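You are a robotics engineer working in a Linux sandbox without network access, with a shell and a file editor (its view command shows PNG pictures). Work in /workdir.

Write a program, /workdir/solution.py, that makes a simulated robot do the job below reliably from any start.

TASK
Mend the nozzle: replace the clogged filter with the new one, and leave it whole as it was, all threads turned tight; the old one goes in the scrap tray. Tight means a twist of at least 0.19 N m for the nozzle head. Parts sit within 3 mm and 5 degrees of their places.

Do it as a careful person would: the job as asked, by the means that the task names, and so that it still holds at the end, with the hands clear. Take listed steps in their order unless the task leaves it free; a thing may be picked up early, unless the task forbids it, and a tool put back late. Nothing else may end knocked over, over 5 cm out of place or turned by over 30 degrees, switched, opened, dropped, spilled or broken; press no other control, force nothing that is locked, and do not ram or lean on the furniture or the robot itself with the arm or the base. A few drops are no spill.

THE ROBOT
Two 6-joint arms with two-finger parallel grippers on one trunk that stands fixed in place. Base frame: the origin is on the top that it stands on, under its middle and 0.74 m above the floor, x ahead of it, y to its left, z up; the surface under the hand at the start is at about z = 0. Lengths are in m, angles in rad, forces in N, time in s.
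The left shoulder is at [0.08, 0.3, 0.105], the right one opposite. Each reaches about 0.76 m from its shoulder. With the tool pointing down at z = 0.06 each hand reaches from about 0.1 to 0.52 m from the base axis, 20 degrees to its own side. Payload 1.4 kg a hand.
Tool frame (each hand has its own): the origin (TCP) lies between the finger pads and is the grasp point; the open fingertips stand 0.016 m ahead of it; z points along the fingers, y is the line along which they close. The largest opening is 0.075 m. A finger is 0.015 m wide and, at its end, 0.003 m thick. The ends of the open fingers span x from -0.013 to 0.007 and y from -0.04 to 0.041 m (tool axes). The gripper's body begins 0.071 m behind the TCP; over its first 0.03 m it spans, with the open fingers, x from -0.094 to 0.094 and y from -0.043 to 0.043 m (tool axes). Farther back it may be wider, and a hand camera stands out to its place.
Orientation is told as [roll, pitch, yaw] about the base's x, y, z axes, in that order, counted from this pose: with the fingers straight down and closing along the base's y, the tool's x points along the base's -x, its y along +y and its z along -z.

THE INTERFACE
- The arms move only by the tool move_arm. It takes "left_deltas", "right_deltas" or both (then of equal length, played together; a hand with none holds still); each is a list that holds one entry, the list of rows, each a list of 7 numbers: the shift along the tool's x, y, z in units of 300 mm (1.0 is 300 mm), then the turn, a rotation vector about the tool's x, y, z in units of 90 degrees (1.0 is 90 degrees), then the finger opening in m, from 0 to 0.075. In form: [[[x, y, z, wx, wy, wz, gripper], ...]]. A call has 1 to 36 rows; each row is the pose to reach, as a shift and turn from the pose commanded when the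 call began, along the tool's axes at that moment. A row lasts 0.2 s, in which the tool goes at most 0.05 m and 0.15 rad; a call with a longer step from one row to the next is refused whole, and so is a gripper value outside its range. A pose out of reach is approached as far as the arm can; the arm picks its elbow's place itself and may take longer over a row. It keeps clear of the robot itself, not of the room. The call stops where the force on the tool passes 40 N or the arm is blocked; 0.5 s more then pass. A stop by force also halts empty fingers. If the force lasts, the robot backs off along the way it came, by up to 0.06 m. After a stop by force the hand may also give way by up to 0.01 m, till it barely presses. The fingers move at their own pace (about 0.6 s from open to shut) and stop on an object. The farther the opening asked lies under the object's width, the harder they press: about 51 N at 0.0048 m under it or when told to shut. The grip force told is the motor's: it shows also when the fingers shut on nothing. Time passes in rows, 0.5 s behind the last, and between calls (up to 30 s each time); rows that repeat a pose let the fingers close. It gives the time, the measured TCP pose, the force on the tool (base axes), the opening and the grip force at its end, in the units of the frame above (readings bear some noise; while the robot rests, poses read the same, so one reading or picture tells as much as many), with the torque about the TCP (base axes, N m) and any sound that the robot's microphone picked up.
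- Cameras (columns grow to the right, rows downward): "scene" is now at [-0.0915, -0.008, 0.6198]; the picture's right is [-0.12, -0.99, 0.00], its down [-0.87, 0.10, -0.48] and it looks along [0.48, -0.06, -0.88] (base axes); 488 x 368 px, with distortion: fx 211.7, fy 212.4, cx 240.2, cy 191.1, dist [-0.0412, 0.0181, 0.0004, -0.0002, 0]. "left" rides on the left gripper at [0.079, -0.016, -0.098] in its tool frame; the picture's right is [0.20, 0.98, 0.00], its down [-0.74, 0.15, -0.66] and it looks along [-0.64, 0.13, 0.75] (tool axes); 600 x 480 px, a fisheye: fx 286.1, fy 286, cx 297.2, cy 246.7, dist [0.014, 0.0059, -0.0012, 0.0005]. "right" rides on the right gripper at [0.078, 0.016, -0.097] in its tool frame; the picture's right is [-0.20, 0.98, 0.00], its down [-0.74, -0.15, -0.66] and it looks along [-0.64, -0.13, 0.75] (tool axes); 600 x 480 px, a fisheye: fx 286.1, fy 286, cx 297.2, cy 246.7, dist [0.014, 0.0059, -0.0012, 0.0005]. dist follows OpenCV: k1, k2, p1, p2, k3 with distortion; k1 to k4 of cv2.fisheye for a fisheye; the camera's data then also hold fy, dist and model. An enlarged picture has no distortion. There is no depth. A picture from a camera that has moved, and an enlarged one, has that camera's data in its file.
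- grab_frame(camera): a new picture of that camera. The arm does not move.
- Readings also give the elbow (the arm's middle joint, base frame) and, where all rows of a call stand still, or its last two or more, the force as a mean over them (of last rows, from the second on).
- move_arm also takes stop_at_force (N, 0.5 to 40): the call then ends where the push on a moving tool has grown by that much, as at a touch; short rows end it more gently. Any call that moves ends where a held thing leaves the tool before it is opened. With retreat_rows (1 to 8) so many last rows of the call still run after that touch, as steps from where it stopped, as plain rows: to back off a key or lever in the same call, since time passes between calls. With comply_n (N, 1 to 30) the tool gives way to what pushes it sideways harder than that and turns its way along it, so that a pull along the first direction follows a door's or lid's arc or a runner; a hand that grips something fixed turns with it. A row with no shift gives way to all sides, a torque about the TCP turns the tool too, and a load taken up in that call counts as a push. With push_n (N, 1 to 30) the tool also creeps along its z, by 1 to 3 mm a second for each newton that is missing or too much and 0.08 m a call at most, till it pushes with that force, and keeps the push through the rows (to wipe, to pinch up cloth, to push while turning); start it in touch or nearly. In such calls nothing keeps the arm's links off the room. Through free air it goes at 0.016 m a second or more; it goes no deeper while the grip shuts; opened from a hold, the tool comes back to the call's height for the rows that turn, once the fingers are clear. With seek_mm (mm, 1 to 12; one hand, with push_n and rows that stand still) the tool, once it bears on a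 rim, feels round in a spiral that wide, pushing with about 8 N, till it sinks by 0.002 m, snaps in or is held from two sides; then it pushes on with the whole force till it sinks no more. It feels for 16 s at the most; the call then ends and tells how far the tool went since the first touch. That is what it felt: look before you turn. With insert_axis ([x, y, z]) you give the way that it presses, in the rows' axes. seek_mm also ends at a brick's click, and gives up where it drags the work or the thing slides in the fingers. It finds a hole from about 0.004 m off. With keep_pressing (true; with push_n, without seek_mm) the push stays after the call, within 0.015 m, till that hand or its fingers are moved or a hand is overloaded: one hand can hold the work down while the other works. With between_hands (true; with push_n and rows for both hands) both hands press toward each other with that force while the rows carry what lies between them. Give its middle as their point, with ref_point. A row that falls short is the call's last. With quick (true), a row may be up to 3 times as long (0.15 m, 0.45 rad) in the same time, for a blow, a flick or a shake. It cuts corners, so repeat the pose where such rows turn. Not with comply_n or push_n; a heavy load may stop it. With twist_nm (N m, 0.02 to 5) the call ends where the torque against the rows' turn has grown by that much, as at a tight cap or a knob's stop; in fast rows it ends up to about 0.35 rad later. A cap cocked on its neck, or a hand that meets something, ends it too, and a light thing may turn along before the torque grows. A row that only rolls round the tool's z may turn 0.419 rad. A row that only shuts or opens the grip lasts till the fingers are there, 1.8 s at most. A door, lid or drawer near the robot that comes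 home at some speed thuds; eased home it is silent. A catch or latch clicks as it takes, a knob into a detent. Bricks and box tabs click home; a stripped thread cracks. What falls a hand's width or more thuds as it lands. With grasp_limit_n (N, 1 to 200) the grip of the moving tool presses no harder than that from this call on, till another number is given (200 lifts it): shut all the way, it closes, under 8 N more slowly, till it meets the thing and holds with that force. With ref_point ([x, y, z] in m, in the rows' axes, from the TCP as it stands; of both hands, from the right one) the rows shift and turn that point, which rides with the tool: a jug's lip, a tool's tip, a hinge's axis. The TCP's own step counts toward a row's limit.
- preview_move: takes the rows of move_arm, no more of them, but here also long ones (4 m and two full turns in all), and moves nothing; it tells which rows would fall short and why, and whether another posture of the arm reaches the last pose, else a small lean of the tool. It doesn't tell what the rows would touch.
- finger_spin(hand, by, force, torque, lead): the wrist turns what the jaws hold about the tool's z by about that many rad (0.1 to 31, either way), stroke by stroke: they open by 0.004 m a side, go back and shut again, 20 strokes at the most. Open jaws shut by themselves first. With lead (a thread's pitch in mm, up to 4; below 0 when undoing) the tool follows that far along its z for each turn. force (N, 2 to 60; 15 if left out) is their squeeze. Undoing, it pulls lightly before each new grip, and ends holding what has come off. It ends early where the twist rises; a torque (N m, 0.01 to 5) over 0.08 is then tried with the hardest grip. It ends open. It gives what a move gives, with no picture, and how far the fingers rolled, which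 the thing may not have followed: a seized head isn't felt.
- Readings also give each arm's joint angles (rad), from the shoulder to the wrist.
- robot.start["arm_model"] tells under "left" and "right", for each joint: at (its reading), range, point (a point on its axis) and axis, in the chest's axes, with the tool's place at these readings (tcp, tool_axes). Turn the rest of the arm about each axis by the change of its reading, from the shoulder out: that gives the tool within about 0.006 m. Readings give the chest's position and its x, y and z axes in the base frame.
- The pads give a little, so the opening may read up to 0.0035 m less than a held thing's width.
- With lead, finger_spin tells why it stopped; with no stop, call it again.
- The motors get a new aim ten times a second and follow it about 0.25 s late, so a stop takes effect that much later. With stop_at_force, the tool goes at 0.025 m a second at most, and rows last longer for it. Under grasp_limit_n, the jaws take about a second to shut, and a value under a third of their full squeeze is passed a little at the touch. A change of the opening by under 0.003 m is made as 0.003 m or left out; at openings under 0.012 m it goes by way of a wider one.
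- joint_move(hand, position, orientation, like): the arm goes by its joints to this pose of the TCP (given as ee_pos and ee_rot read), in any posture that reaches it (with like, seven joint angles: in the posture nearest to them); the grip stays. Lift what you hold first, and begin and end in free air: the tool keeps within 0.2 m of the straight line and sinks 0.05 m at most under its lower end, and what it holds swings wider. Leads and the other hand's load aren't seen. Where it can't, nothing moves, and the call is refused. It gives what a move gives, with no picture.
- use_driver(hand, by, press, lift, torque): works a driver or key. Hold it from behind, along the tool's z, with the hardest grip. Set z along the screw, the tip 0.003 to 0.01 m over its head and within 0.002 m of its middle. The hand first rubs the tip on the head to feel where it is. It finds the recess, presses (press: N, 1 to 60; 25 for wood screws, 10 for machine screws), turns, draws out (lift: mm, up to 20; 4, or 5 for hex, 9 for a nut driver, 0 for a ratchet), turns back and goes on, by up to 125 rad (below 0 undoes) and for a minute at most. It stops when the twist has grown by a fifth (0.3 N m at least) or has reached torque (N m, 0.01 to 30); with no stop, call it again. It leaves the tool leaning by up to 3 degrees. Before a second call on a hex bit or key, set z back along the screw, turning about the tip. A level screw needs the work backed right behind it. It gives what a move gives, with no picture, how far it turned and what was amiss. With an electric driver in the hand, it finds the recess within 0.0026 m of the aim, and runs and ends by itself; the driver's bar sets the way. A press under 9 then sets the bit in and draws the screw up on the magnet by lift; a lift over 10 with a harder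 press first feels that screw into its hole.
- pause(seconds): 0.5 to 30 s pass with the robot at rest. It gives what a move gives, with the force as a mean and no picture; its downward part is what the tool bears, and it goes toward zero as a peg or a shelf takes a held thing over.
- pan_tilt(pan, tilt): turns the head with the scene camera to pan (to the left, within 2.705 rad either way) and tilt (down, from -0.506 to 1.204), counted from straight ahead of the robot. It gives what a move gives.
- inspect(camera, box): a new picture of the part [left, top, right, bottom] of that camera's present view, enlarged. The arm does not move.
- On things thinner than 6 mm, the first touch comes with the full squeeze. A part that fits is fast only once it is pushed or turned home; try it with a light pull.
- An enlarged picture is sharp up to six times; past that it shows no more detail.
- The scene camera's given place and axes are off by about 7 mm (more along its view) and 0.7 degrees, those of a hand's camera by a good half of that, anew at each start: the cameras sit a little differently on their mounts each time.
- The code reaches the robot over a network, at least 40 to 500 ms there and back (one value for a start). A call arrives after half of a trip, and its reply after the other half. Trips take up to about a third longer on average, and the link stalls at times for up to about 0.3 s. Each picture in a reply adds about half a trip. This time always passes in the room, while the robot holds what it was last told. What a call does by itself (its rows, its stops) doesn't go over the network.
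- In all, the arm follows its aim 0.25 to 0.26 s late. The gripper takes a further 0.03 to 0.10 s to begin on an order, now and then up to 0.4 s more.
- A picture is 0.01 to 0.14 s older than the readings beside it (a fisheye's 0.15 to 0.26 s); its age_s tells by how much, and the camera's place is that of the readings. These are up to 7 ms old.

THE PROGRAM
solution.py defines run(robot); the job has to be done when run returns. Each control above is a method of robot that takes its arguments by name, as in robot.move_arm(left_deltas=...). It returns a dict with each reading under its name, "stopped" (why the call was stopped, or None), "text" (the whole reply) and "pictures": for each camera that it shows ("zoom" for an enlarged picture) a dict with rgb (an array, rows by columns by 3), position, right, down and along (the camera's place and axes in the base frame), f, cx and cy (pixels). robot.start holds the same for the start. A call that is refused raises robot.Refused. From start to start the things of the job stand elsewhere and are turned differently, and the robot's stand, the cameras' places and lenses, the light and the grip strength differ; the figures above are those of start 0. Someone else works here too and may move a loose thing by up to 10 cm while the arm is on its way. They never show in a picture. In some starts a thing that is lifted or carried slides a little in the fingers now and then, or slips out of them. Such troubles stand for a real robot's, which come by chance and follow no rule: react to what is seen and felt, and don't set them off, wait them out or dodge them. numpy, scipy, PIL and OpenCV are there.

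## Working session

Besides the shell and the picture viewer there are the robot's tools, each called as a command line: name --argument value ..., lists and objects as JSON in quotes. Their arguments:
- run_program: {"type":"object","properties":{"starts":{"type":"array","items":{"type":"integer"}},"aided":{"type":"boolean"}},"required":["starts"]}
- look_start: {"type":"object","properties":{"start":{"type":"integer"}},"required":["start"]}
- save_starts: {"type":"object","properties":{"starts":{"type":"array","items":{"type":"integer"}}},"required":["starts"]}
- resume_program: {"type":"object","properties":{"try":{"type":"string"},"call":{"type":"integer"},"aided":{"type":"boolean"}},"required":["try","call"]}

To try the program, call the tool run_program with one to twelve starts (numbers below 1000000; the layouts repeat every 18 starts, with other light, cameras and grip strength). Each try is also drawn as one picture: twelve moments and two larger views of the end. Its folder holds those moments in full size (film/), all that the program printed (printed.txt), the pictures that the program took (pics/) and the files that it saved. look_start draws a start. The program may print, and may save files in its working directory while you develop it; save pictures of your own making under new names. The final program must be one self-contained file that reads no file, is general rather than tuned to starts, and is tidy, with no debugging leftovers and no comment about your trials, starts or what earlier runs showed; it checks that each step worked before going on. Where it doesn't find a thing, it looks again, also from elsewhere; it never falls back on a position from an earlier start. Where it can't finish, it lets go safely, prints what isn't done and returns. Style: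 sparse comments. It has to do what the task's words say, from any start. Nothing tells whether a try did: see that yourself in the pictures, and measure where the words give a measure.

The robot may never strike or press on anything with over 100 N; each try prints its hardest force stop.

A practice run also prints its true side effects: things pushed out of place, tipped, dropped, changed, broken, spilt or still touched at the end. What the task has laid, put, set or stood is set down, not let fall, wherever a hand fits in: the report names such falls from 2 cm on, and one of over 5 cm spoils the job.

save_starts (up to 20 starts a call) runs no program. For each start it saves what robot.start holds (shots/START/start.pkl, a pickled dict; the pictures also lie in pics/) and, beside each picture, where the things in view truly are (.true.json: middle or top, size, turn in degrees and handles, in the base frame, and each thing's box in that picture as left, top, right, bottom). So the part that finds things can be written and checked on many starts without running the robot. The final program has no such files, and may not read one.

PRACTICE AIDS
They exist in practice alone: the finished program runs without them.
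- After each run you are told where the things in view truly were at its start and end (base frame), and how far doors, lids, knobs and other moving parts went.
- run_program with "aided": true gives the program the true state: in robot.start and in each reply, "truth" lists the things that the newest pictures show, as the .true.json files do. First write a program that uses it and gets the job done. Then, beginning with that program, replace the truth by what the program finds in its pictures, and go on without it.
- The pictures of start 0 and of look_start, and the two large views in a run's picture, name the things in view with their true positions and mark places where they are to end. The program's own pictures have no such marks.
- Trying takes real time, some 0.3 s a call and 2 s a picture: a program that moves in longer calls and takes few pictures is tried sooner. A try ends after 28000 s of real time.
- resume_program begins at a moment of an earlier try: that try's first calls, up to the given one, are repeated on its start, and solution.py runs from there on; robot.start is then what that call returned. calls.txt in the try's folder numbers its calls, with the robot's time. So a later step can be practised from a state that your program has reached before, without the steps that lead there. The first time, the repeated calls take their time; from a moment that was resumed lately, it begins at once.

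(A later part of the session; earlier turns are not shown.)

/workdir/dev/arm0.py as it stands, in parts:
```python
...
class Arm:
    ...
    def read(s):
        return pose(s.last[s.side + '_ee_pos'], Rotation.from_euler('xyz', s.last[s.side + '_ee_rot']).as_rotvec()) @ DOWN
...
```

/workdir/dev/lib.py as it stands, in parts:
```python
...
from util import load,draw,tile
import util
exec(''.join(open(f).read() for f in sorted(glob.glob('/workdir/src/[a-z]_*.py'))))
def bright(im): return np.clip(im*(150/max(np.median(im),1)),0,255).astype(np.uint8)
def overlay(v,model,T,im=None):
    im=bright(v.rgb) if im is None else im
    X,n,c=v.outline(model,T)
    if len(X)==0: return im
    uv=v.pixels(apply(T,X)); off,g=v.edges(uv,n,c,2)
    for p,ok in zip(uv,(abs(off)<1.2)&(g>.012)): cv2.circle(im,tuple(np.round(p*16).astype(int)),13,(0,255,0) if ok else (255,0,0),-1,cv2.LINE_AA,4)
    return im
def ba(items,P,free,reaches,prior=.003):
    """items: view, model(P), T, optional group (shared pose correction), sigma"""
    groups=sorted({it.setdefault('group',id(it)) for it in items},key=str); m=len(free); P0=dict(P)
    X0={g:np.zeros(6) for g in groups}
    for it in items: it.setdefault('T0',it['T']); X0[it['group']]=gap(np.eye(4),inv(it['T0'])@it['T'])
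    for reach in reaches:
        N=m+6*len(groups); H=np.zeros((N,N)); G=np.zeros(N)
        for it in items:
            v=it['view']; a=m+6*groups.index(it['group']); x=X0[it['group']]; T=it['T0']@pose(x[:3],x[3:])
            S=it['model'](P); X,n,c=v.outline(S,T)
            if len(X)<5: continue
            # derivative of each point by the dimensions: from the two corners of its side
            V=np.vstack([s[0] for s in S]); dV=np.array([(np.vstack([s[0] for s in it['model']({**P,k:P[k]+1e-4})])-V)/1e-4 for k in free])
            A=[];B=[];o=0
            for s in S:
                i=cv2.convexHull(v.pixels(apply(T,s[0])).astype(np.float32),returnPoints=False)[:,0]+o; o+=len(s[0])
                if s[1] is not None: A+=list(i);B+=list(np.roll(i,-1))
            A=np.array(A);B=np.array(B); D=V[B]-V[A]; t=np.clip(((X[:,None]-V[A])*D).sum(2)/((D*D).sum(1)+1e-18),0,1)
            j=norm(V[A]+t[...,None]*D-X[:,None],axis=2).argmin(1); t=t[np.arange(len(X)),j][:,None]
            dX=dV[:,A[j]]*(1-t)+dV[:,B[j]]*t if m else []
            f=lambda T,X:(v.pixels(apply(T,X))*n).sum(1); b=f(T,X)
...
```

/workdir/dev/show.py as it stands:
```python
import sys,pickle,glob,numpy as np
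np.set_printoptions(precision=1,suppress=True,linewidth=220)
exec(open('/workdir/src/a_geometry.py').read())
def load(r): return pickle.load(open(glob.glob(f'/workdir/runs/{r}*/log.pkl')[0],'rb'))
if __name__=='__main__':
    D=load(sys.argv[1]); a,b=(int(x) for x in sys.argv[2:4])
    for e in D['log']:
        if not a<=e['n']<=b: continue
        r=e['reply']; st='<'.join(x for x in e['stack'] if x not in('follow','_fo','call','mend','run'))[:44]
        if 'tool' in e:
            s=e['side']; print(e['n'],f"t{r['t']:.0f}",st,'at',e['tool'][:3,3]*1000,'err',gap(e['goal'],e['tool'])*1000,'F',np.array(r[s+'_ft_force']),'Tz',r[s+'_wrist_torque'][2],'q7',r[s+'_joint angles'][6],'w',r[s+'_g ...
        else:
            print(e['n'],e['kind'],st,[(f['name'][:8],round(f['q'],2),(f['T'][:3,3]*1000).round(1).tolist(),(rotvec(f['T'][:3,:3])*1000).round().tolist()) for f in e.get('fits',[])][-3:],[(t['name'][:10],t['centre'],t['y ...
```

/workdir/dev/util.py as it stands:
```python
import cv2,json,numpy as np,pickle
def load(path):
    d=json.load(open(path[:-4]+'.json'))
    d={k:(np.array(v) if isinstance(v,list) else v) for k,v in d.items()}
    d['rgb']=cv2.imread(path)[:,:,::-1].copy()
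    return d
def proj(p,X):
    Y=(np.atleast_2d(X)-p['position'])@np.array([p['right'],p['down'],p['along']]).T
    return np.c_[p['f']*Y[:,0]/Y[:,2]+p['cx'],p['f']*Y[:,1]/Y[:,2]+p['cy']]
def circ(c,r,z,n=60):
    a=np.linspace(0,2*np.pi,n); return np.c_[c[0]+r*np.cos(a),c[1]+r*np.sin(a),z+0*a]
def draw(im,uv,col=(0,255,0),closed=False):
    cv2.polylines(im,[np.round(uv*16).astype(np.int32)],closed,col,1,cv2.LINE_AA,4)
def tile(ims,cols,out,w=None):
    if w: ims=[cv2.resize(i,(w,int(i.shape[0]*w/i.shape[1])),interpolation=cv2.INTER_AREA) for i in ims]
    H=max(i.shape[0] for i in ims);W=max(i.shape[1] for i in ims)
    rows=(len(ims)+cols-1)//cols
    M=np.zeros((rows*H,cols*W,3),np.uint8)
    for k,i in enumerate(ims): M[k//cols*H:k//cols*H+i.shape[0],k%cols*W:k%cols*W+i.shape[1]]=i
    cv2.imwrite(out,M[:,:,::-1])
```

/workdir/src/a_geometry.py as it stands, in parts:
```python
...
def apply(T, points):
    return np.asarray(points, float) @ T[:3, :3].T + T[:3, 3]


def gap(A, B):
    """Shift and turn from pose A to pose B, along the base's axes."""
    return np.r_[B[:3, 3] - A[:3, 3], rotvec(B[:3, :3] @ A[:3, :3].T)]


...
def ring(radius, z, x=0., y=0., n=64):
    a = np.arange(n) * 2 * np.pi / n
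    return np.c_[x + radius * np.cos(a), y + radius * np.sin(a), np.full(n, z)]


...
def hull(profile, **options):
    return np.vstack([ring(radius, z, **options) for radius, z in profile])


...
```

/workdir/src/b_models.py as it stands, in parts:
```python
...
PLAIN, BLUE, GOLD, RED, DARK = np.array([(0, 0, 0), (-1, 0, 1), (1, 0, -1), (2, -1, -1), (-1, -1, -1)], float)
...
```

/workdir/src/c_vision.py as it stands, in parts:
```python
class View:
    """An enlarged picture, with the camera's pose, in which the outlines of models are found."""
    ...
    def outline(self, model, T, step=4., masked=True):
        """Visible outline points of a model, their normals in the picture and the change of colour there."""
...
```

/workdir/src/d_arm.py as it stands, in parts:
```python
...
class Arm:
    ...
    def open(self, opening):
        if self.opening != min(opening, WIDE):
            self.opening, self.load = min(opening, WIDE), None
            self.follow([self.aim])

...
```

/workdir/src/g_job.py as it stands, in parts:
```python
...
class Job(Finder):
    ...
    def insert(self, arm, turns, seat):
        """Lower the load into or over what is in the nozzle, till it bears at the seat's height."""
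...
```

run_program --starts '[18,19,22,24,29,30,34,35]' --aided true

```text
start 18: the program ran to its end; ended at 529 s after 253 calls; force stops 0; side effects: none; picture: runs/016_start18/film.png
truly, at the start (base frame, m): filter middle [0.23, 0.07, 0.025], turned 25.0 degrees; heater band middle [0.319, 0.105, 0.084], turned -90.0 degrees; nozzle head middle [0.315, 0.105, 0.107], turned -90.0 degrees; scrap tray top [0.276, -0.158, 0.004], turned -76.0 degrees; cup rail middle [0.4, -0.47, 0.032], turned -90.0 degrees; scrap tray middle [0.276, -0.158, 0.015], turned -76.0 degrees; cup rail middle [0.33, -0.47, 0.032], turned -90.0 degrees; thumb nut middle [0.26, -0.435, 0.008], turned -90.0 degrees; nozzle leaflet middle [0.513, 0.086, 0.133], turned -85.0 degrees; thumb nut middle [0.26, -0.505, 0.008], turned -90.0 degrees; filter block middle [0.285, -0.035, 0.009], turned -90.0 degrees; gripper leaflet middle [0.639, -0.665, 0.133], turned -90.0 degrees
truly, at the end (base frame, m): heater band middle [0.319, 0.105, 0.084], turned -91.0 degrees; nozzle head middle [0.315, 0.105, 0.107], turned -20.0 degrees; clogged filter middle [0.272, -0.148, 0.029], turned -120.0 degrees; scrap tray top [0.276, -0.158, 0.004], turned -76.0 degrees; thumb nut middle [0.26, -0.435, 0.008], turned -90.0 degrees; thumb nut middle [0.26, -0.505, 0.008], turned -90.0 degrees; cup rail middle [0.33, -0.47, 0.032], turned -90.0 degrees; cup rail middle [0.4, -0.47, 0.032], turned -90.0 degrees; scrap tray middle [0.276, -0.158, 0.015], turned -76.0 degrees; filter block middle [0.285, -0.035, 0.009], turned -90.0 degrees
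tight 7 [0.07 0.09 0.1  0.03 0.04 0.07 0.09] [0.   0.14 0.27 0.33]
calls 253 cpu 7

start 19: the program ran to its end; ended at 560 s after 241 calls; force stops 0; side effects: none; picture: runs/016_start19/film.png
truly, at the start (base frame, m): filter middle [0.39, 0.011, 0.025], turned -95.0 degrees; heater band middle [0.319, 0.105, 0.084], turned -90.0 degrees; nozzle head middle [0.315, 0.105, 0.107], turned -90.0 degrees; scrap tray top [0.299, -0.201, 0.004], turned -62.0 degrees; scrap tray middle [0.299, -0.201, 0.015], turned -62.0 degrees; cup rail middle [0.4, -0.47, 0.032], turned -90.0 degrees; cup rail middle [0.33, -0.47, 0.032], turned -90.0 degrees; thumb nut middle [0.26, -0.435, 0.008], turned -90.0 degrees; nozzle leaflet middle [0.535, 0.096, 0.133], turned -91.0 degrees; thumb nut middle [0.26, -0.505, 0.008], turned -90.0 degrees; filter block middle [0.285, -0.035, 0.009], turned -90.0 degrees; gripper leaflet middle [0.639, -0.665, 0.133], turned -90.0 degrees
truly, at the end (base frame, m): filter middle [0.315, 0.105, 0.079], turned -84.0 degrees; heater band middle [0.318, 0.105, 0.084], turned -87.0 degrees; nozzle head middle [0.315, 0.105, 0.107], turned -45.0 degrees; clogged filter middle [0.295, -0.191, 0.029], turned -119.0 degrees; scrap tray top [0.299, -0.201, 0.004], turned -62.0 degrees; thumb nut middle [0.26, -0.435, 0.008], turned -90.0 degrees; thumb nut middle [0.26, -0.505, 0.008], turned -90.0 degrees; cup rail middle [0.33, -0.47, 0.032], turned -90.0 degrees; cup rail middle [0.4, -0.47, 0.032], turned -90.0 degrees; scrap tray middle [0.299, -0.201, 0.015], turned -62.0 degrees
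tight 7 [0.07 0.11 0.09 0.08 0.1  0.06 0.08] [0.   0.18 0.28 0.34]
calls 241 cpu 7

start 22: the program ran to its end; ended at 357 s after 189 calls; force stops 0; side effects: nozzle head is still touched; picture: runs/016_start22/film.png
truly, at the start (base frame, m): filter middle [0.142, -0.123, 0.025], turned -127.0 degrees; heater band middle [0.269, 0.055, 0.084], turned -90.0 degrees; nozzle head middle [0.265, 0.055, 0.107], turned -90.0 degrees; scrap tray top [0.335, -0.209, 0.004], turned -88.0 degrees; scrap tray middle [0.335, -0.209, 0.015], turned -88.0 degrees; nozzle leaflet middle [0.471, 0.115, 0.133], turned -88.0 degrees; cup rail middle [0.35, -0.52, 0.032], turned -90.0 degrees; cup rail middle [0.28, -0.52, 0.032], turned -90.0 degrees; filter block middle [0.235, -0.085, 0.009], turned -90.0 degrees; thumb nut middle [0.21, -0.485, 0.008], turned -90.0 degrees; thumb nut middle [0.21, -0.555, 0.008], turned -90.0 degrees
truly, at the end (base frame, m): filter middle [0.265, 0.055, 0.079], turned -93.0 degrees; heater band middle [0.262, 0.204, 0.022], turned -87.0 degrees; nozzle head middle [0.273, 0.046, 0.14], turned -30.0 degrees; clogged filter middle [0.333, -0.196, 0.029], turned -109.0 degrees; scrap tray top [0.335, -0.209, 0.004], turned -88.0 degrees; thumb nut middle [0.21, -0.485, 0.008], turned -90.0 degrees; filter block middle [0.235, -0.085, 0.009], turned -90.0 degrees; cup rail middle [0.28, -0.52, 0.032], turned -90.0 degrees; thumb nut middle [0.21, -0.555, 0.008], turned -90.0 degrees; nozzle leaflet middle [0.471, 0.115, 0.133], turned -88.0 degrees; cup rail middle [0.35, -0.52, 0.032], turned -90.0 degrees; scrap tray middle [0.335, -0.209, 0.015], turned -88.0 degrees
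blocked
blocked
blocked
blocked
Not done: the nozzle head does not go home
calls 189 cpu 6

start 24: the program ran to its end; ended at 213 s after 90 calls; force stops 0; side effects: nozzle head is still touched; picture: runs/016_start24/film.png
truly, at the start (base frame, m): filter middle [0.285, 0.307, 0.025], turned -101.0 degrees; heater band middle [0.269, 0.205, 0.084], turned -90.0 degrees; nozzle head middle [0.265, 0.205, 0.107], turned -90.0 degrees; scrap tray top [0.18, -0.047, 0.004], turned -108.0 degrees; nozzle leaflet middle [0.496, 0.324, 0.133], turned -88.0 degrees; cup rail middle [0.35, -0.37, 0.032], turned -90.0 degrees; cup rail middle [0.28, -0.37, 0.032], turned -90.0 degrees; thumb nut middle [0.21, -0.335, 0.008], turned -90.0 degrees; thumb nut middle [0.21, -0.405, 0.008], turned -90.0 degrees; filter block middle [0.235, 0.065, 0.009], turned -90.0 degrees; gripper leaflet middle [0.589, -0.565, 0.133], turned -90.0 degrees; scrap tray middle [0.18, -0.047, 0.015], turned -108.0 degrees
truly, at the end (base frame, m): filter middle [0.285, 0.307, 0.025], turned -101.0 degrees; heater band middle [0.219, 0.363, 0.022], turned -77.0 degrees; nozzle head middle [0.259, 0.207, 0.124], turned 61.0 degrees; scrap tray top [0.18, -0.047, 0.004], turned -108.0 degrees; thumb nut middle [0.21, -0.405, 0.008], turned -90.0 degrees; cup rail middle [0.28, -0.37, 0.032], turned -90.0 degrees; thumb nut middle [0.21, -0.335, 0.008], turned -90.0 degrees; filter block middle [0.235, 0.065, 0.009], turned -90.0 degrees; cup rail middle [0.35, -0.37, 0.032], turned -90.0 degrees; nozzle leaflet middle [0.496, 0.324, 0.133], turned -88.0 degrees; scrap tray middle [0.18, -0.047, 0.015], turned -108.0 degrees; peg board middle [0.34, -0.77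, 0.008], turned -90.0 degrees; gripper leaflet middle [0.589, -0.565, 0.133], turned -90.0 degrees
load not seen
Traceback (most recent call last):
  File "solution.py", line 880, in run
    try: _run(r)
         ~~~~^^^
  File "solution.py", line 838, in run
    Job(robot).mend()
    ~~~~~~~~~~~~~~~^^
  File "solution.py", line 818, in mend
    self.set_down(arm, self.free_place(arm, self.head))
                       ~~~~~~~~~~~~~~~^^^^^^^^^^^^^^^^
  File "solution.py", line 640, in free_place
    return pose(spots[good][norm(spots[good] - self.nozzle[:3, 3] - [0, .05, 0], axis=1).argmin()])
                            ~~~~~~~~~~~~~~~~~~~~~~~~~~~~~~~~~~~~~~~~~~~~~~~~~~~~~~~~~~~~~~~~~~~^^
ValueError: attempt to get argmin of an empty sequence

calls 90 cpu 3

start 29: the program ran to its end; ended at 531 s after 252 calls; force stops 0; side effects: none; picture: runs/016_start29/film.png
truly, at the start (base frame, m): filter middle [0.471, 0.146, 0.025], turned -70.0 degrees; heater band middle [0.319, 0.155, 0.084], turned -90.0 degrees; nozzle head middle [0.315, 0.155, 0.107], turned -90.0 degrees; scrap tray top [0.381, -0.146, 0.004], turned -64.0 degrees; cup rail middle [0.4, -0.42, 0.032], turned -90.0 degrees; cup rail middle [0.33, -0.42, 0.032], turned -90.0 degrees; scrap tray middle [0.381, -0.146, 0.015], turned -64.0 degrees; thumb nut middle [0.26, -0.385, 0.008], turned -90.0 degrees; thumb nut middle [0.26, -0.455, 0.008], turned -90.0 degrees; nozzle leaflet middle [0.612, 0.062, 0.133], turned -92.0 degrees; filter block middle [0.285, 0.015, 0.009], turned -90.0 degrees; gripper leaflet middle [0.639, -0.615, 0.133], turned -90.0 degrees
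truly, at the end (base frame, m): filter middle [0.315, 0.155, 0.079], turned -81.0 degrees; heater band middle [0.319, 0.155, 0.084], turned -80.0 degrees; nozzle head middle [0.315, 0.155, 0.107], turned -34.0 degrees; clogged filter middle [0.381, -0.137, 0.029], turned -108.0 degrees; scrap tray top [0.381, -0.146, 0.004], turned -64.0 degrees; thumb nut middle [0.26, -0.455, 0.008], turned -90.0 degrees; thumb nut middle [0.26, -0.385, 0.008], turned -90.0 degrees; cup rail middle [0.33, -0.42, 0.032], turned -90.0 degrees; cup rail middle [0.4, -0.42, 0.032], turned -90.0 degrees; scrap tray middle [0.381, -0.146, 0.015], turned -64.0 degrees
blocked
blocked
tight 7 [0.1  0.1  0.07 0.07 0.1  0.08 0.11] [0.   0.23 0.29 0.36]
calls 252 cpu 8

start 30: the program ran to its end; ended at 368 s after 167 calls; force stops 0; side effects: none; picture: runs/016_start30/film.png
truly, at the start (base frame, m): filter middle [0.398, -0.043, 0.025], turned 153.0 degrees; heater band middle [0.319, 0.105, 0.084], turned -90.0 degrees; nozzle head middle [0.315, 0.105, 0.107], turned -90.0 degrees; scrap tray top [0.402, -0.153, 0.004], turned -66.0 degrees; scrap tray middle [0.402, -0.153, 0.015], turned -66.0 degrees; cup rail middle [0.4, -0.47, 0.032], turned -90.0 degrees; cup rail middle [0.33, -0.47, 0.032], turned -90.0 degrees; thumb nut middle [0.26, -0.435, 0.008], turned -90.0 degrees; thumb nut middle [0.26, -0.505, 0.008], turned -90.0 degrees; filter block middle [0.285, -0.035, 0.009], turned -90.0 degrees; nozzle leaflet middle [0.614, -0.012, 0.133], turned -89.0 degrees; gripper leaflet middle [0.639, -0.665, 0.133], turned -90.0 degrees
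truly, at the end (base frame, m): heater band middle [0.314, 0.256, 0.022], turned -76.0 degrees; nozzle head middle [0.211, 0.076, 0.02], turned -154.0 degrees; clogged filter middle [0.402, -0.146, 0.029], turned -110.0 degrees; scrap tray top [0.402, -0.153, 0.004], turned -66.0 degrees; thumb nut middle [0.26, -0.435, 0.008], turned -90.0 degrees; thumb nut middle [0.26, -0.505, 0.008], turned -90.0 degrees; cup rail middle [0.33, -0.47, 0.032], turned -90.0 degrees; filter block middle [0.285, -0.035, 0.009], turned -90.0 degrees; cup rail middle [0.4, -0.47, 0.032], turned -90.0 degrees; scrap tray middle [0.402, -0.153, 0.015], turned -66.0 degrees
Not done: the nozzle head slipped out of the fingers
calls 167 cpu 6

start 34: the program ran to its end; ended at 511 s after 243 calls; force stops 0; side effects: none; picture: runs/016_start34/film.png
truly, at the start (base frame, m): filter middle [0.09, -0.022, 0.025], turned 158.0 degrees; heater band middle [0.269, 0.055, 0.084], turned -90.0 degrees; nozzle head middle [0.265, 0.055, 0.107], turned -90.0 degrees; scrap tray top [0.211, -0.19, 0.004], turned -95.0 degrees; scrap tray middle [0.211, -0.19, 0.015], turned -95.0 degrees; nozzle leaflet middle [0.52, 0.153, 0.133], turned -80.0 degrees; cup rail middle [0.35, -0.52, 0.032], turned -90.0 degrees; cup rail middle [0.28, -0.52, 0.032], turned -90.0 degrees; filter block middle [0.235, -0.085, 0.009], turned -90.0 degrees; thumb nut middle [0.21, -0.485, 0.008], turned -90.0 degrees; thumb nut middle [0.21, -0.555, 0.008], turned -90.0 degrees
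truly, at the end (base frame, m): heater band middle [0.269, 0.055, 0.084], turned -85.0 degrees; nozzle head middle [0.265, 0.055, 0.107], turned -28.0 degrees; clogged filter middle [0.223, -0.17, 0.029], turned -116.0 degrees; scrap tray top [0.211, -0.19, 0.004], turned -95.0 degrees; thumb nut middle [0.21, -0.485, 0.008], turned -90.0 degrees; cup rail middle [0.28, -0.52, 0.032], turned -90.0 degrees; thumb nut middle [0.21, -0.555, 0.008], turned -90.0 degrees; cup rail middle [0.35, -0.52, 0.032], turned -90.0 degrees; scrap tray middle [0.211, -0.19, 0.015], turned -95.0 degrees; filter block middle [0.235, -0.085, 0.009], turned -90.0 degrees; nozzle leaflet middle [0.52, 0.153, 0.133], turned -80.0 degrees
tight 7 [0.11 0.09 0.13 0.07 0.07 0.1  0.05] [0.   0.22 0.26 0.33]
calls 243 cpu 7

start 35: the program ran to its end; ended at 560 s after 243 calls; force stops 0; side effects: none; picture: runs/016_start35/film.png
truly, at the start (base frame, m): filter middle [0.378, 0.153, 0.025], turned -134.0 degrees; heater band middle [0.319, 0.105, 0.084], turned -90.0 degrees; nozzle head middle [0.315, 0.105, 0.107], turned -90.0 degrees; scrap tray top [0.391, -0.096, 0.004], turned 11.0 degrees; cup rail middle [0.4, -0.47, 0.032], turned -90.0 degrees; nozzle leaflet middle [0.598, 0.213, 0.133], turned -84.0 degrees; cup rail middle [0.33, -0.47, 0.032], turned -90.0 degrees; thumb nut middle [0.26, -0.435, 0.008], turned -90.0 degrees; scrap tray middle [0.391, -0.096, 0.015], turned 11.0 degrees; thumb nut middle [0.26, -0.505, 0.008], turned -90.0 degrees; filter block middle [0.285, -0.035, 0.009], turned -90.0 degrees; gripper leaflet middle [0.639, -0.665, 0.133], turned -90.0 degrees
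truly, at the end (base frame, m): filter middle [0.315, 0.105, 0.079], turned -180.0 degrees; heater band middle [0.319, 0.105, 0.084], turned -90.0 degrees; nozzle head middle [0.315, 0.105, 0.107], turned -32.0 degrees; clogged filter middle [0.384, -0.08, 0.029], turned -102.0 degrees; scrap tray top [0.391, -0.096, 0.004], turned 11.0 degrees; thumb nut middle [0.26, -0.435, 0.008], turned -90.0 degrees; thumb nut middle [0.26, -0.505, 0.008], turned -90.0 degrees; cup rail middle [0.33, -0.47, 0.032], turned -90.0 degrees; cup rail middle [0.4, -0.47, 0.032], turned -90.0 degrees; scrap tray middle [0.391, -0.096, 0.015], turned 11.0 degrees; filter block middle [0.285, -0.035, 0.009], turned -90.0 degrees
tight 7 [0.13 0.07 0.09 0.1  0.09 0.09 0.07] [0.   0.17 0.29 0.35]
calls 243 cpu 7
```

```bash
cd /workdir; cat > dev/pics.py <<'E'
exec(open('/workdir/dev/lib.py').read())
def logof(r): return pickle.load(open(glob.glob(f'/workdir/runs/{r}*/log.pkl')[0],'rb'))
def viewof(e,camera=None,masks=None):
    p=dict(e['pic']); p['rgb']=cv2.imdecode(p['jpg'],1); return View(p,e['camera'] if camera is None else camera,e['masks'] if masks is None else masks)
def drawn(e):
    im=bright(viewof(e).rgb)
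    for f in e['fits'][-1:]: im=overlay(viewof(e,f['camera'],f['masks']),lambda eye:f['solids'],f['T'],im)
    cv2.putText(im,f"{e['n']} "+' '.join(f"{f['q']:.2f}" for f in e['fits'][-1:]),(4,24),0,.8,(255,255,0),2); return im
if __name__=='__main__':
    ims=[]
    for a in sys.argv[3:]:
        r,ns=a.split(':'); D=logof(r); lo,hi=(int(x) for x in (ns.split('-')*2)[:2])
        ims+=[drawn(e) for e in D['log'] if lo<=e['n']<=hi and 'pic' in e]
    tile(ims,int(sys.argv[1]),'/workdir/m1.png',int(sys.argv[2])); print(len(ims))
E
python dev/show.py 016_start22 155 175 'nozzle head' | cut -c1-300; echo; python dev/show.py 016_start24 84 90 'nozzle head' | cut -c1-300; echo;  python dev/show.py 016_start30 158 167 'nozzle head' | cut -c1-300; python dev/pics.py 4 380 016_start22:160-172 016_start24:88-90 016_start30:162-167
```

```text
155 t320 travel<insert at [266.5  54.5 148.3] err [  0.8  -1.5   2.1 -18.8  -7.4 -18. ] F [-4.3  3.9 -5.8] Tz -0.06 q7 0.028 w 0.0394 
156 inspect look<nozzle_from<see<insert [('nozzle_m', 0.79, [263.3, 57.7, 0.2], [1.0, 5.0, 3.0])] [('nozzle hea', [0.267, 0.052, 0.156], -29.0, 2)]
157 inspect look<see_load<insert [('head_mod', 0.65, [266.8, 53.9, 124.7], [-13.0, -23.0, -1614.0])] [('nozzle hea', [0.267, 0.052, 0.156], -29.0, 2)]
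158 t322 straight<settle<insert at [263.4  58.  138.4] err [ -0.5   0.5   5.6  -6.8   4.3 -14.8] F [ 0.7 -2.1 -0.4] Tz -0.03 q7 0.03 w 0.0394 
159 t323 settle<insert at [262.7  56.6 131.9] err [ -1.6  -0.6   4.6 -10.8   5.8 -14.6] F [ 3.5 -2.5  0.7] Tz -0.09 q7 0.049 w 0.0394 
160 inspect look<nozzle_from<see<insert [('nozzle_m', 0.78, [264.8, 55.6, 0.3], [-1.0, -2.0, 2.0])] [('nozzle hea', [0.263, 0.055, 0.14], -28.0, 0)]
161 inspect look<see_load<insert [('head_mod', 0.65, [262.6, 56.5, 108.3], [-6.0, 2.0, -1597.0])] [('nozzle hea', [0.263, 0.055, 0.14], -28.0, 0)]
162 t325 straight<settle<insert at [262.7  57.1 131.4] err [-1.7  1.3 -1.4  0.5 11.8  2.8] F [-2.7  2.8 -3.4] Tz -0.05 q7 0.049 w 0.0394 
163 t326 settle<insert at [263.   56.8 131.7] err [-3.1  2.2 -2.5  4.9 17.7  5.6] F [-2.8  3.4 -4.6] Tz -0.02 q7 0.052 w 0.0394 
164 t328 settle<insert at [263.7  56.4 131.6] err [-2.2  1.5 -2.3  9.6  6.   3.7] F [-3.6  2.2 -4.6] Tz -0.02 q7 0.052 w 0.0394 
165 inspect look<nozzle_from<see<insert [('nozzle_m', 0.76, [263.6, 55.8, 0.1], [1.0, -1.0, -0.0])] [('nozzle hea', [0.265, 0.055, 0.14], -28.0, 0)]
166 inspect look<see_load<insert [('head_mod', 0.66, [263.7, 56.5, 108.1], [5.0, 1.0, -1597.0])] [('nozzle hea', [0.265, 0.055, 0.14], -28.0, 0)]
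167 t330 straight<insert at [266.2  53.4 119.9] err [  2.7  -2.3   4.4  -8.6 -11.6   3.7] F [ 1.5 -1.5  1.3] Tz 0.02 q7 0.052 w 0.0394 
168 t331 straight<lower<insert at [265.   54.6 115.4] err [  1.5  -1.2  11.8 -10.8 -12.2   3.7] F [ 3.1 -3.8  6.6] Tz 0.0 q7 0.052 w 0.0394 
169 t332 straight<lower<insert at [265.3  54.2 115.3] err [  1.8  -1.5  14.7 -12.3 -13.5   3.7] F [ 4.8 -4.3  8.6] Tz 0.0 q7 0.052 w 0.0394 
170 t334 straight<settle<insert at [267.   52.3 135.6] err [  3.5  -3.4   0.  -16.1 -16.7   2.7] F [-3.7  4.6 -4.4] Tz -0.05 q7 0.051 w 0.0394 
171 t335 settle<insert at [263.7  56.2 135.5] err [  3.6  -2.9  -0.2 -10.9 -15.3   5.3] F [-3.2  3.7 -5. ] Tz -0.03 q7 0.051 w 0.0394 
172 inspect look<nozzle_from<see<insert [('nozzle_m', 0.77, [263.0, 56.8, 0.8], [2.0, 1.0, -2.0])] [('nozzle hea', [0.273, 0.046, 0.14], -29.0, 28)]
173 inspect look<see_load<insert [('head_mod', 0.38, [263.4, 57.0, 114.4], [8.0, -69.0, -1597.0])] [('nozzle hea', [0.273, 0.046, 0.14], -29.0, 28)]
174 t338 straight<insert at [263.5  56.3 118.1] err [ 0.4 -0.2  1.8  7.4  2.8  4.7] F [ 1.8 -0.7  0.2] Tz -0.03 q7 0.052 w 0.0394 
175 t339 straight<lower<insert at [263.5  56.4 114.9] err [ 0.4 -0.2 10.7 -3.2 -6.3  4.7] F [ 4.3 -3.8  6.6] Tz -0.05 q7 0.052 w 0.0394 

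84 t201 shut<grip<regrip<unscrew at [274.5 206.7 107.1] err [-1.   1.2  0.2  2.5 -0.6  0.4] F [ 1.5 -1.5  0.4] Tz 0.05 q7 -1.524 w 0.039 
85 t208 unscrew at [273.9 203.8 106.8] err [ -0.9   0.1  -1.1   2.1  -0.5 -17.6] F [ 1.8 -2.4  0.1] Tz -0.04 q7 1.593 w 0.0385 
86 t210 straight<unscrew at [271.7 204.  119.7] err [ -3.    0.3  -8.2   2.9  11.7 -13.6] F [ 0.1 -0.9 -5.3] Tz -0.06 q7 1.597 w 0.0385 
87 t211 straight<settle<lift<unscrew at [266.4 204.5 142.1] err [-5.3  0.6 -3.8  5.1 10.2 -7. ] F [-0.6 -0.3 -2.7] Tz -0.04 q7 1.588 w 0.0343 
88 t212 settle<lift<unscrew at [268.3 204.5 143.2] err [ -8.7   1.1  -6.5  11.4  25.2 -15.1] F [-2.5 -1.6 -5.7] Tz -0.03 q7 1.585 w 0.0342 
89 t213 settle<lift<unscrew at [269.1 204.5 146.2] err [ -6.    1.1  -2.4   9.4  28.7 -15.2] F [-3.3 -0.4 -5.9] Tz -0.02 q7 1.583 w 0.0342 
90 inspect look<see_load<lift<unscrew [('head_mod', 0.17, [275.7, 208.0, 118.6], [8.0, -102.0, -2.0])] [('nozzle hea', [0.259, 0.207, 0.124], 61.0, 19)]

158 inspect look<see<approach<take [('head_mod', 0.62, [152.0, 151.7, -0.3], [-8.0, -0.0, -2002.0])] [('nozzle hea', [0.167, 0.146, 0.033], -45.0, 0)]
159 t354 straight<approach<take at [154.5 152.9  34.5] err [  2.8   0.3   3.8  -2.3 -28.1   5.2] F [0.5 1.  2.1] Tz 0.07 q7 -0.005 w 0.075 
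160 inspect look<see<approach<take [('head_mod', 0.58, [150.2, 153.4, 0.1], [-10.0, 3.0, -2002.0])] [('nozzle hea', [0.167, 0.146, 0.033], -45.0, 0)]
161 t357 straight<settle<approach<take at [152.3 155.1  30.2] err [  2.4   0.7   4.1   2.9 -22.    5.1] F [0.2 0.3 1.9] Tz 0.02 q7 -0.005 w 0.075 
162 t358 settle<approach<take at [150.1 154.5  25.4] err [  2.6   0.8   3.4   2.7 -23.7  -2. ] F [-0.7  0.5  0.8] Tz 0.06 q7 -0.019 w 0.075 
163 t361 shut<grip<take at [150.  154.1  25.4] err [  0.1  -0.3  -0.6  -4.    2.  -10. ] F [ 0.4 -1.   1.7] Tz -0.02 q7 -0.024 w 0.0391 
164 t363 straight<settle<lift<take at [148.4 156.6  41.3] err [-1.6  2.5 -9.2  9.8  8.6 -7. ] F [-0.1 -0.6 -5. ] Tz 0.03 q7 -0.031 w 0.0391 
165 t365 settle<lift<take at [150.4 154.7  49.6] err [ -1.    2.8 -10.1  11.5   9.5 -12. ] F [-0.9 -0.1 -5.4] Tz 0.01 q7 -0.031 w 0.0391 
166 inspect look<see_load<lift<take [('head_mod', 0.59, [150.4, 154.2, 24.3], [-11.0, 7.0, -2007.0])] [('nozzle hea', [0.166, 0.146, 0.056], -45.0, 0)]
167 t368 travel<insert at [150.8 153.7 112. ] err [-150.2   40.7  -35.7   -2.7    9.4 -413.6] F [-0.3  0.3  1.2] Tz -0.01 q7 -0.035 w 0.0092 stopped in row 4 (left hand): the held thing left the tool; the commanded pose is now the measured one
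7
```

View /workdir/m1.png

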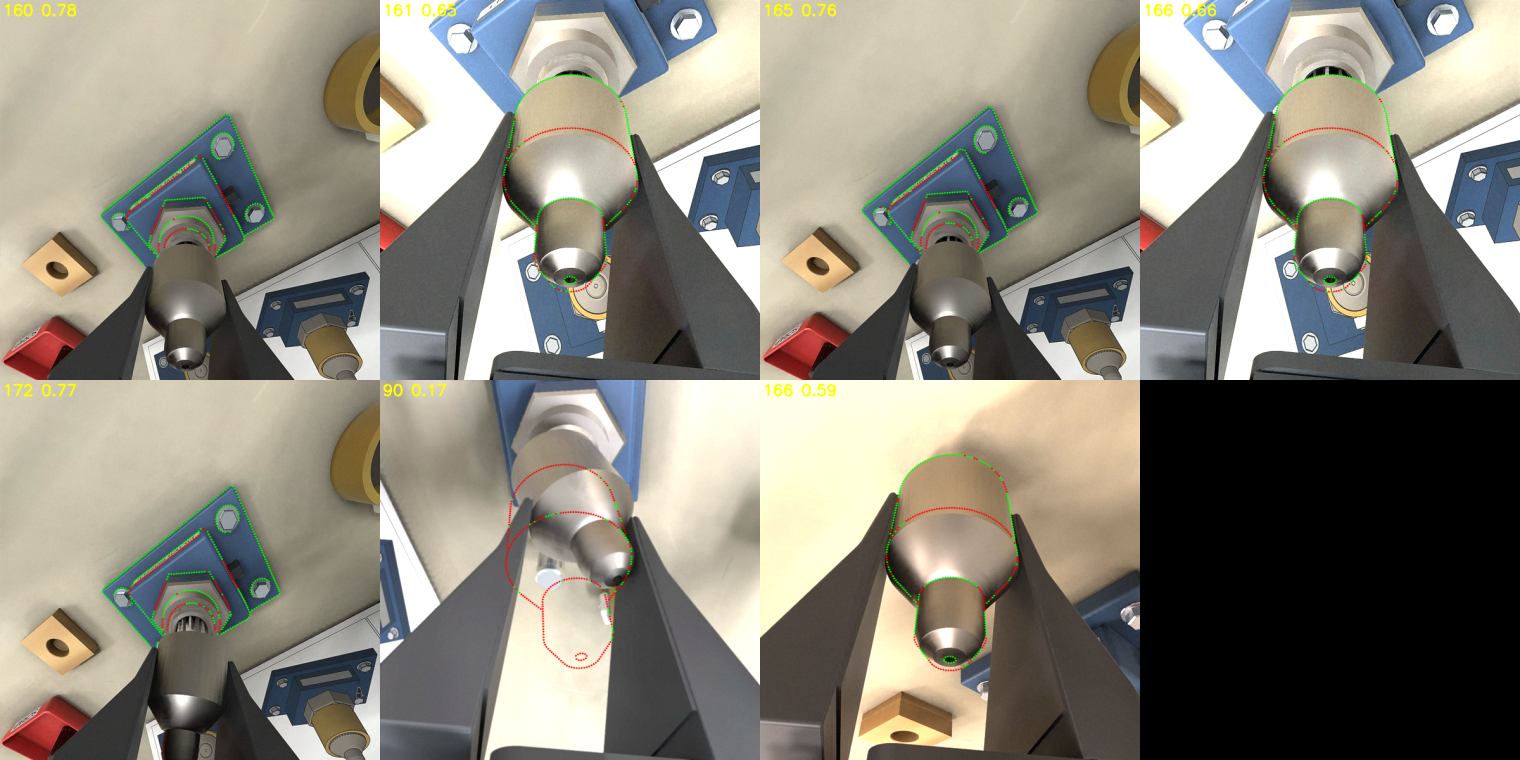

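```bash
cd /workdir; cat > dev/slides.py <<'E'
import sys; sys.path.insert(0,'/workdir/dev')
from show import *
for r in sys.argv[1:]:
  for d in sorted(glob.glob(f'/workdir/runs/{r}*/')):
    D=load(d.split('/')[-2]); print(d.split('/')[-2]); last=None; out=[]
    for e in D['log']:
        if 'tool' in e: last=e
        if e['kind']=='inspect' and 'see_load' in e['stack'] and e.get('fits'):
            f=e['fits'][-1]; g=gap(last['held'],inv(last['tool'])@f['T'])*1000
            if norm(g[:3])>1.8 or norm(g[3:])>30 or f['q']<.45: print('   ',e['n'],last['load'],round(f['q'],2),g,e['stack'][2])
E
python dev/slides.py 013 016; python dev/show.py 016_start29 155 186 'nozzle head' | cut -c1-200 | grep -v nozzle_from
```

```text
013_start2
    26 heater band 0.61 [ -1.    0.1   0.6 -17.2 -60.    5.5] set_down
    95 nozzle head 0.6 [ 0.   1.9 -0.7  1.3  8.1  0.1] lift
    178 nozzle head 0.57 [-1.   0.2  3.6 12.9 68.7  0.1] insert
    247 heater band 0.56 [ -2.    0.2   0.1 -18.8 -64.4   5.6] lift
    250 heater band 0.69 [ 0.9 -0.2 -0.6 18.9 60.8 -5.6] insert
016_start18
    26 heater band 0.59 [ -1.    0.1   0.7 -16.2 -61.3   5.1] set_down
    237 heater band 0.61 [ -1.2  -0.5   0.3 -23.  -61.7   7. ] lift
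    240 heater band 0.71 [ 0.6 -0.1 -0.4 12.9 54.1 -4.4] insert
016_start19
    85 nozzle head 0.58 [-1.8  3.1  1.4  5.  21.9  0.3] lift
    130 new filter 0.63 [ -4.6   2.3   4.5  -7.2 -40.4   1.1] lift
    133 new filter 0.87 [ 5.1 -0.3 -3.4 -2.1 44.6 -0.1] insert
016_start22
    173 nozzle head 0.38 [  0.6   0.3  -2.4  -4.  -66.6   0.3] insert
    179 nozzle head 0.36 [  1.1   0.3  -2.   -3.5 -49.6   0.2] insert
    185 nozzle head 0.33 [  -0.2    0.2   -5.5  -11.9 -117.5    0.5] insert
016_start24
    90 nozzle head 0.17 [ -3.8  -1.6   1.9  61.1 -39.5  -0.5] lift
016_start29
    24 heater band 0.61 [ -0.7   0.4  -0.2 -29.1 -59.5   9.1] lift
    125 new filter 0.61 [ -4.5   0.4   5.1   7.2 -39.7  -0.9] lift
    128 new filter 0.84 [ 5.  -0.2 -3.6 -5.1 45.6  0.7] insert
    155 nozzle head 0.71 [ 1.4 -0.5  1.6  9.3 33.3  0.1] insert
    166 nozzle head 0.66 [ 1.3  0.1  2.7 -3.3 50.5  0.6] insert
    173 nozzle head 0.66 [ 0.7 -0.1  2.   2.4 38.   0.1] insert
    237 heater band 0.62 [ -1.9  -0.1   0.2 -28.9 -62.1   8.8] lift
    240 heater band 0.7 [ 3.  -0.2  3.7 24.3 88.1 -8.5] insert
016_start30
    33 heater band 0.59 [ -1.3   0.    1.  -18.7 -60.2   6. ] set_down
    91 nozzle head 0.66 [-1.8  2.7 -1.   6.2  4.4  0. ] lift
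    93 nozzle head 0.52 [-1.1  0.4  3.4 -1.8 39.9  0.8] set_down
016_start34
    25 heater band 0.64 [ -0.8   0.2   0.6 -15.7 -51.    5. ] set_down
016_start35
    128 new filter 0.53 [ -2.9   1.    1.2 -10.9 -49.1   1.3] lift
    131 new filter 0.85 [ 3.8 -0.6 -1.6  7.8 51.8 -1. ] insert
    164 nozzle head 0.55 [ 1.2 -0.9  0.6 11.1 52.7  0.2] lift
    167 nozzle head 0.52 [-1.2  0.3  3.1  3.  17.8  0.1] insert
155 inspect look<see_load<insert [('head_mod', 0.71, [308.4, 158.6, 125.4], [-8.0, 6.0, -1805.0])] [('nozzle hea', [0.319, 0.153, 0.154], -39.0, 2)]
156 t311 straight<settle<insert at [306.  160.6 138.5] err [ 1.4 -0.   3.1  3.5 11.2  0.1] F [ 3.1 -2.5 -1.1] Tz -0.04 q7 -0.003 w 0.0397 
157 t312 settle<insert at [304.3 160.3 136.1] err [ 1.  -0.4  3.9  1.  12.1 -3.8] F [ 4.2 -1.  -0.8] Tz 0.02 q7 -0.003 w 0.0397 
159 inspect look<see_load<insert [('head_mod', 0.67, [304.6, 159.8, 110.5], [1.0, -4.0, -1796.0])] [('nozzle hea', [0.314, 0.156, 0.139], -38.0, 2)]
160 t314 straight<insert at [305.1 159.8 120.1] err [-0.9  0.3  1.9 -5.8 -3.  -2.7] F [ 4.1 -2.2 -1. ] Tz -0.03 q7 -0.003 w 0.0397 
161 t316 straight<lower<insert at [305.1 159.4 110. ] err [-1.  -0.1  3.8 -8.5 -3.7 -1.8] F [ 3.3 -1.7  0.6] Tz 0.02 q7 -0.002 w 0.0397 
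162 t317 straight<lower<insert at [305.  159.4 110. ] err [ -1.1  -0.    6.8 -11.1  -8.   -1.8] F [ 3.5 -1.9  2.9] Tz -0.04 q7 -0.002 w 0.0397 
163 t319 straight<settle<insert at [306.3 158.7 134. ] err [  0.3  -0.7  -4.2 -10.   -6.3  -2.8] F [ 0.2  0.5 -5.6] Tz -0.02 q7 -0.003 w 0.0397 
164 t320 settle<insert at [305.8 159.5 140.1] err [  0.2  -0.7  -2.3 -19.1 -10.8  -0.5] F [-1.8  1.9 -4.9] Tz 0.02 q7 0.0 w 0.0397 
166 inspect look<see_load<insert [('head_mod', 0.66, [305.3, 159.7, 111.8], [-12.0, 43.0, -1791.0])] [('nozzle hea', [0.316, 0.154, 0.141], -38.0, 1)]
167 t322 straight<insert at [303.4 161.6 126.7] err [-1.6  1.1  6.1  8.   6.4  2.2] F [ 5.  -2.4 -1.1] Tz 0.01 q7 0.002 w 0.0397 
168 t323 straight<lower<insert at [304.  160.8 114.5] err [-0.9  0.2  5.9  2.6  1.4  3. ] F [ 2.4 -1.6 -0.7] Tz -0.01 q7 0.003 w 0.0397 
169 t325 straight<lower<insert at [304.8 160.3 113.2] err [-0.1 -0.3  7.5  0.6 -2.   3. ] F [ 4.7 -2.5  0.9] Tz 0.02 q7 0.003 w 0.0397 
170 t326 straight<lower<insert at [305.2 160.8 112.7] err [  0.2   0.2  10.1  -4.5 -10.6   5. ] F [ 5.2 -2.8  2.3] Tz 0.03 q7 0.003 w 0.0397 
171 t328 straight<settle<insert at [304.3 160.  140.6] err [-0.5 -0.5 -0.   2.6  1.4  1. ] F [ 0.7 -1.2 -5. ] Tz -0.03 q7 0.003 w 0.0397 
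173 inspect look<see_load<insert [('head_mod', 0.66, [304.3, 159.8, 110.2], [-11.0, 45.0, -1790.0])] [('nozzle hea', [0.315, 0.155, 0.139], -38.0, 1)]
174 t329 straight<settle<insert at [303.8 160.3 144.9] err [-1.5  0.5  5.   4.7  3.4  5.1] F [ 4.  -2.5  0.6] Tz -0.02 q7 0.002 w 0.0397 
175 t330 settle<insert at [304.1 160.7 140.2] err [-2.5  1.2  5.2  7.2  5.9  7.1] F [ 3.4 -2.1 -1.1] Tz 0.04 q7 -0.003 w 0.0397 
177 inspect look<see_load<insert [('head_mod', 0.65, [305.0, 159.9, 109.5], [-0.0, 9.0, -1794.0])] [('nozzle hea', [0.314, 0.156, 0.139], -38.0, 2)]
178 t332 straight<settle<insert at [304.7 161.  140.7] err [-1.1  1.2  1.   3.5 -0.4  0.6] F [ 3.2 -2.5 -0.3] Tz 0.01 q7 -0.005 w 0.0397 
179 t333 settle<insert at [305.2 160.8 140.1] err [-1.7  2.1  1.4  7.1 -0.7  1.2] F [ 1.2  0.1 -1.1] Tz -0.01 q7 -0.005 w 0.0397 
181 inspect look<see_load<insert [('head_mod', 0.65, [306.2, 159.9, 109.4], [-0.0, 6.0, -1794.0])] [('nozzle hea', [0.315, 0.155, 0.139], -38.0, 2)]
182 t336 straight<insert at [304.9 160.9 123.1] err [-1.8  0.8  0.1  3.1  1.7 -0.6] F [ 2.7 -2.2 -0.8] Tz 0.01 q7 -0.005 w 0.0397 
183 t337 straight<lower<insert at [304.6 160.7 114.2] err [-2.2  0.6  3.3  1.2  2.8  1.1] F [ 3.9 -1.8  1.9] Tz 0.06 q7 -0.003 w 0.0397 
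184 t338 straight<lower<insert at [304.9 160.8 114. ] err [-1.8  0.7  6.   0.7  1.9  2.1] F [ 5.2 -2.5  5.9] Tz 0.02 q7 -0.003 w 0.0397 
185 t340 open<regrip<tighten at [305.8 160.2 112.4] err [-0.9  0.1  4.5 -3.3 -5.   2.1] F [ 3.4 -2.6  2. ] Tz 0.0 q7 -0.003 w 0.0577 
186 t344 regrip<tighten at [308.3 157.4 109.6] err [  0.9  -0.8   3.2  -5.9 -12.7  -5.5] F [ 2.1 -1.8  0.9] Tz -0.02 q7 1.656 w 0.0577 
```

```bash
cd /workdir; python - <<'E'
s=open('dev/lib.py').read()
s=s.replace("S=it['model'](P); X,n,c=v.outline(S,T)","eye=apply(inv(T),v.camera[:3,3]); S=it['model'](P,eye); X,n,c=v.outline(lambda e:S,T)").replace("it['model']({**P,k:P[k]+1e-4})","it['model']({**P,k:P[k]+1e-4},eye)")
s=s.replace("import util\n","import util\nfrom scipy.spatial.transform import Rotation\n")
open('dev/lib.py','w').write(s)
E
cat > /tmp/e.py <<'E'
exec(open('/workdir/dev/pics.py').read().split("if __name__")[0])
def collect(name,runs=('013','016_start18','016_start19','016_start29','016_start34','016_start35','016_start30'),n=6):
    out=[]
    for r in runs:
        es=[e for e in logof(r)['log'] if e.get('fits') and e['fits'][-1]['name'].startswith(name) and e['fits'][-1]['q']>.5]
        for e in es[::max(1,len(es)//n)]:
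            f=e['fits'][-1]; held='see_load' in e['stack']
            out.append(dict(view=viewof(e,f['camera'],f['masks']),T=f['guess'] if held else f['T'],held=held,sigma=[.004]*3+[.015,.015,.2 if name=='band' else 1e-4],e=e))
    return out
def sheet(items,P,k=8):
    ims=[overlay(it['view'],lambda eye:it['model'](P,eye),it['T']) for it in items[::max(1,len(items)//k)][:k]]
    tile(ims,4,'/workdir/m1.png',440)
E
cat > /tmp/f.py <<'E'
exec(open('/tmp/e.py').read())
P=dict(r=.02,b=.001,z1=.029,r2=.009,z2=.0467,r3=.009,z3=.0594,r4=.0048,z4=.066,hole=.0014)
def m(P,eye):
    g=type('o',(),P)
    return [(hull([(g.r-g.b,0),(g.r,g.b),(g.r,g.z1)]),PLAIN),(hull([(g.r,g.z1),(g.r2,g.z2)]),PLAIN),(hull([(g.r2,g.z2),(g.r3,g.z3),(g.r4,g.z4)]),PLAIN),(ring(g.hole,g.z4),DARK)]
I=collect('head')
for it in I: it['model']=m
X=ba(I,P,[k for k in P if k not in('r',)],(12,9,7,5,4,3,3,2,2,2),.002); sheet(I,P)
E
python /tmp/f.py
```

```text
{'b': 0.00029, 'z1': 0.0302, 'r2': 0.00897, 'z2': 0.047, 'r3': 0.00897, 'z3': 0.05895, 'r4': 0.00499, 'z4': 0.06557, 'hole': 0.00142}
[0.38, 0.65, 0.66, 0.64, 0.59, 0.6, 0.65, 0.5, 0.48, 0.53, 0.61, 0.63, 0.66, 0.6, 0.61, 0.63, 0.64, 0.38, 0.71, 0.68, 0.65, 0.68, 0.69, 0.72, 0.69, 0.56, 0.66, 0.6, 0.6, 0.58, 0.58, 0.64, 0.67, 0.69, 0.7, 0.65, 0.67, 0.68, 0.64, 0.68, 0.43, 0.6, 0.58, 0.61, 0.56, 0.54, 0.53, 0.27, 0.63, 0.66, 0.65, 0.59, 0.6]
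```

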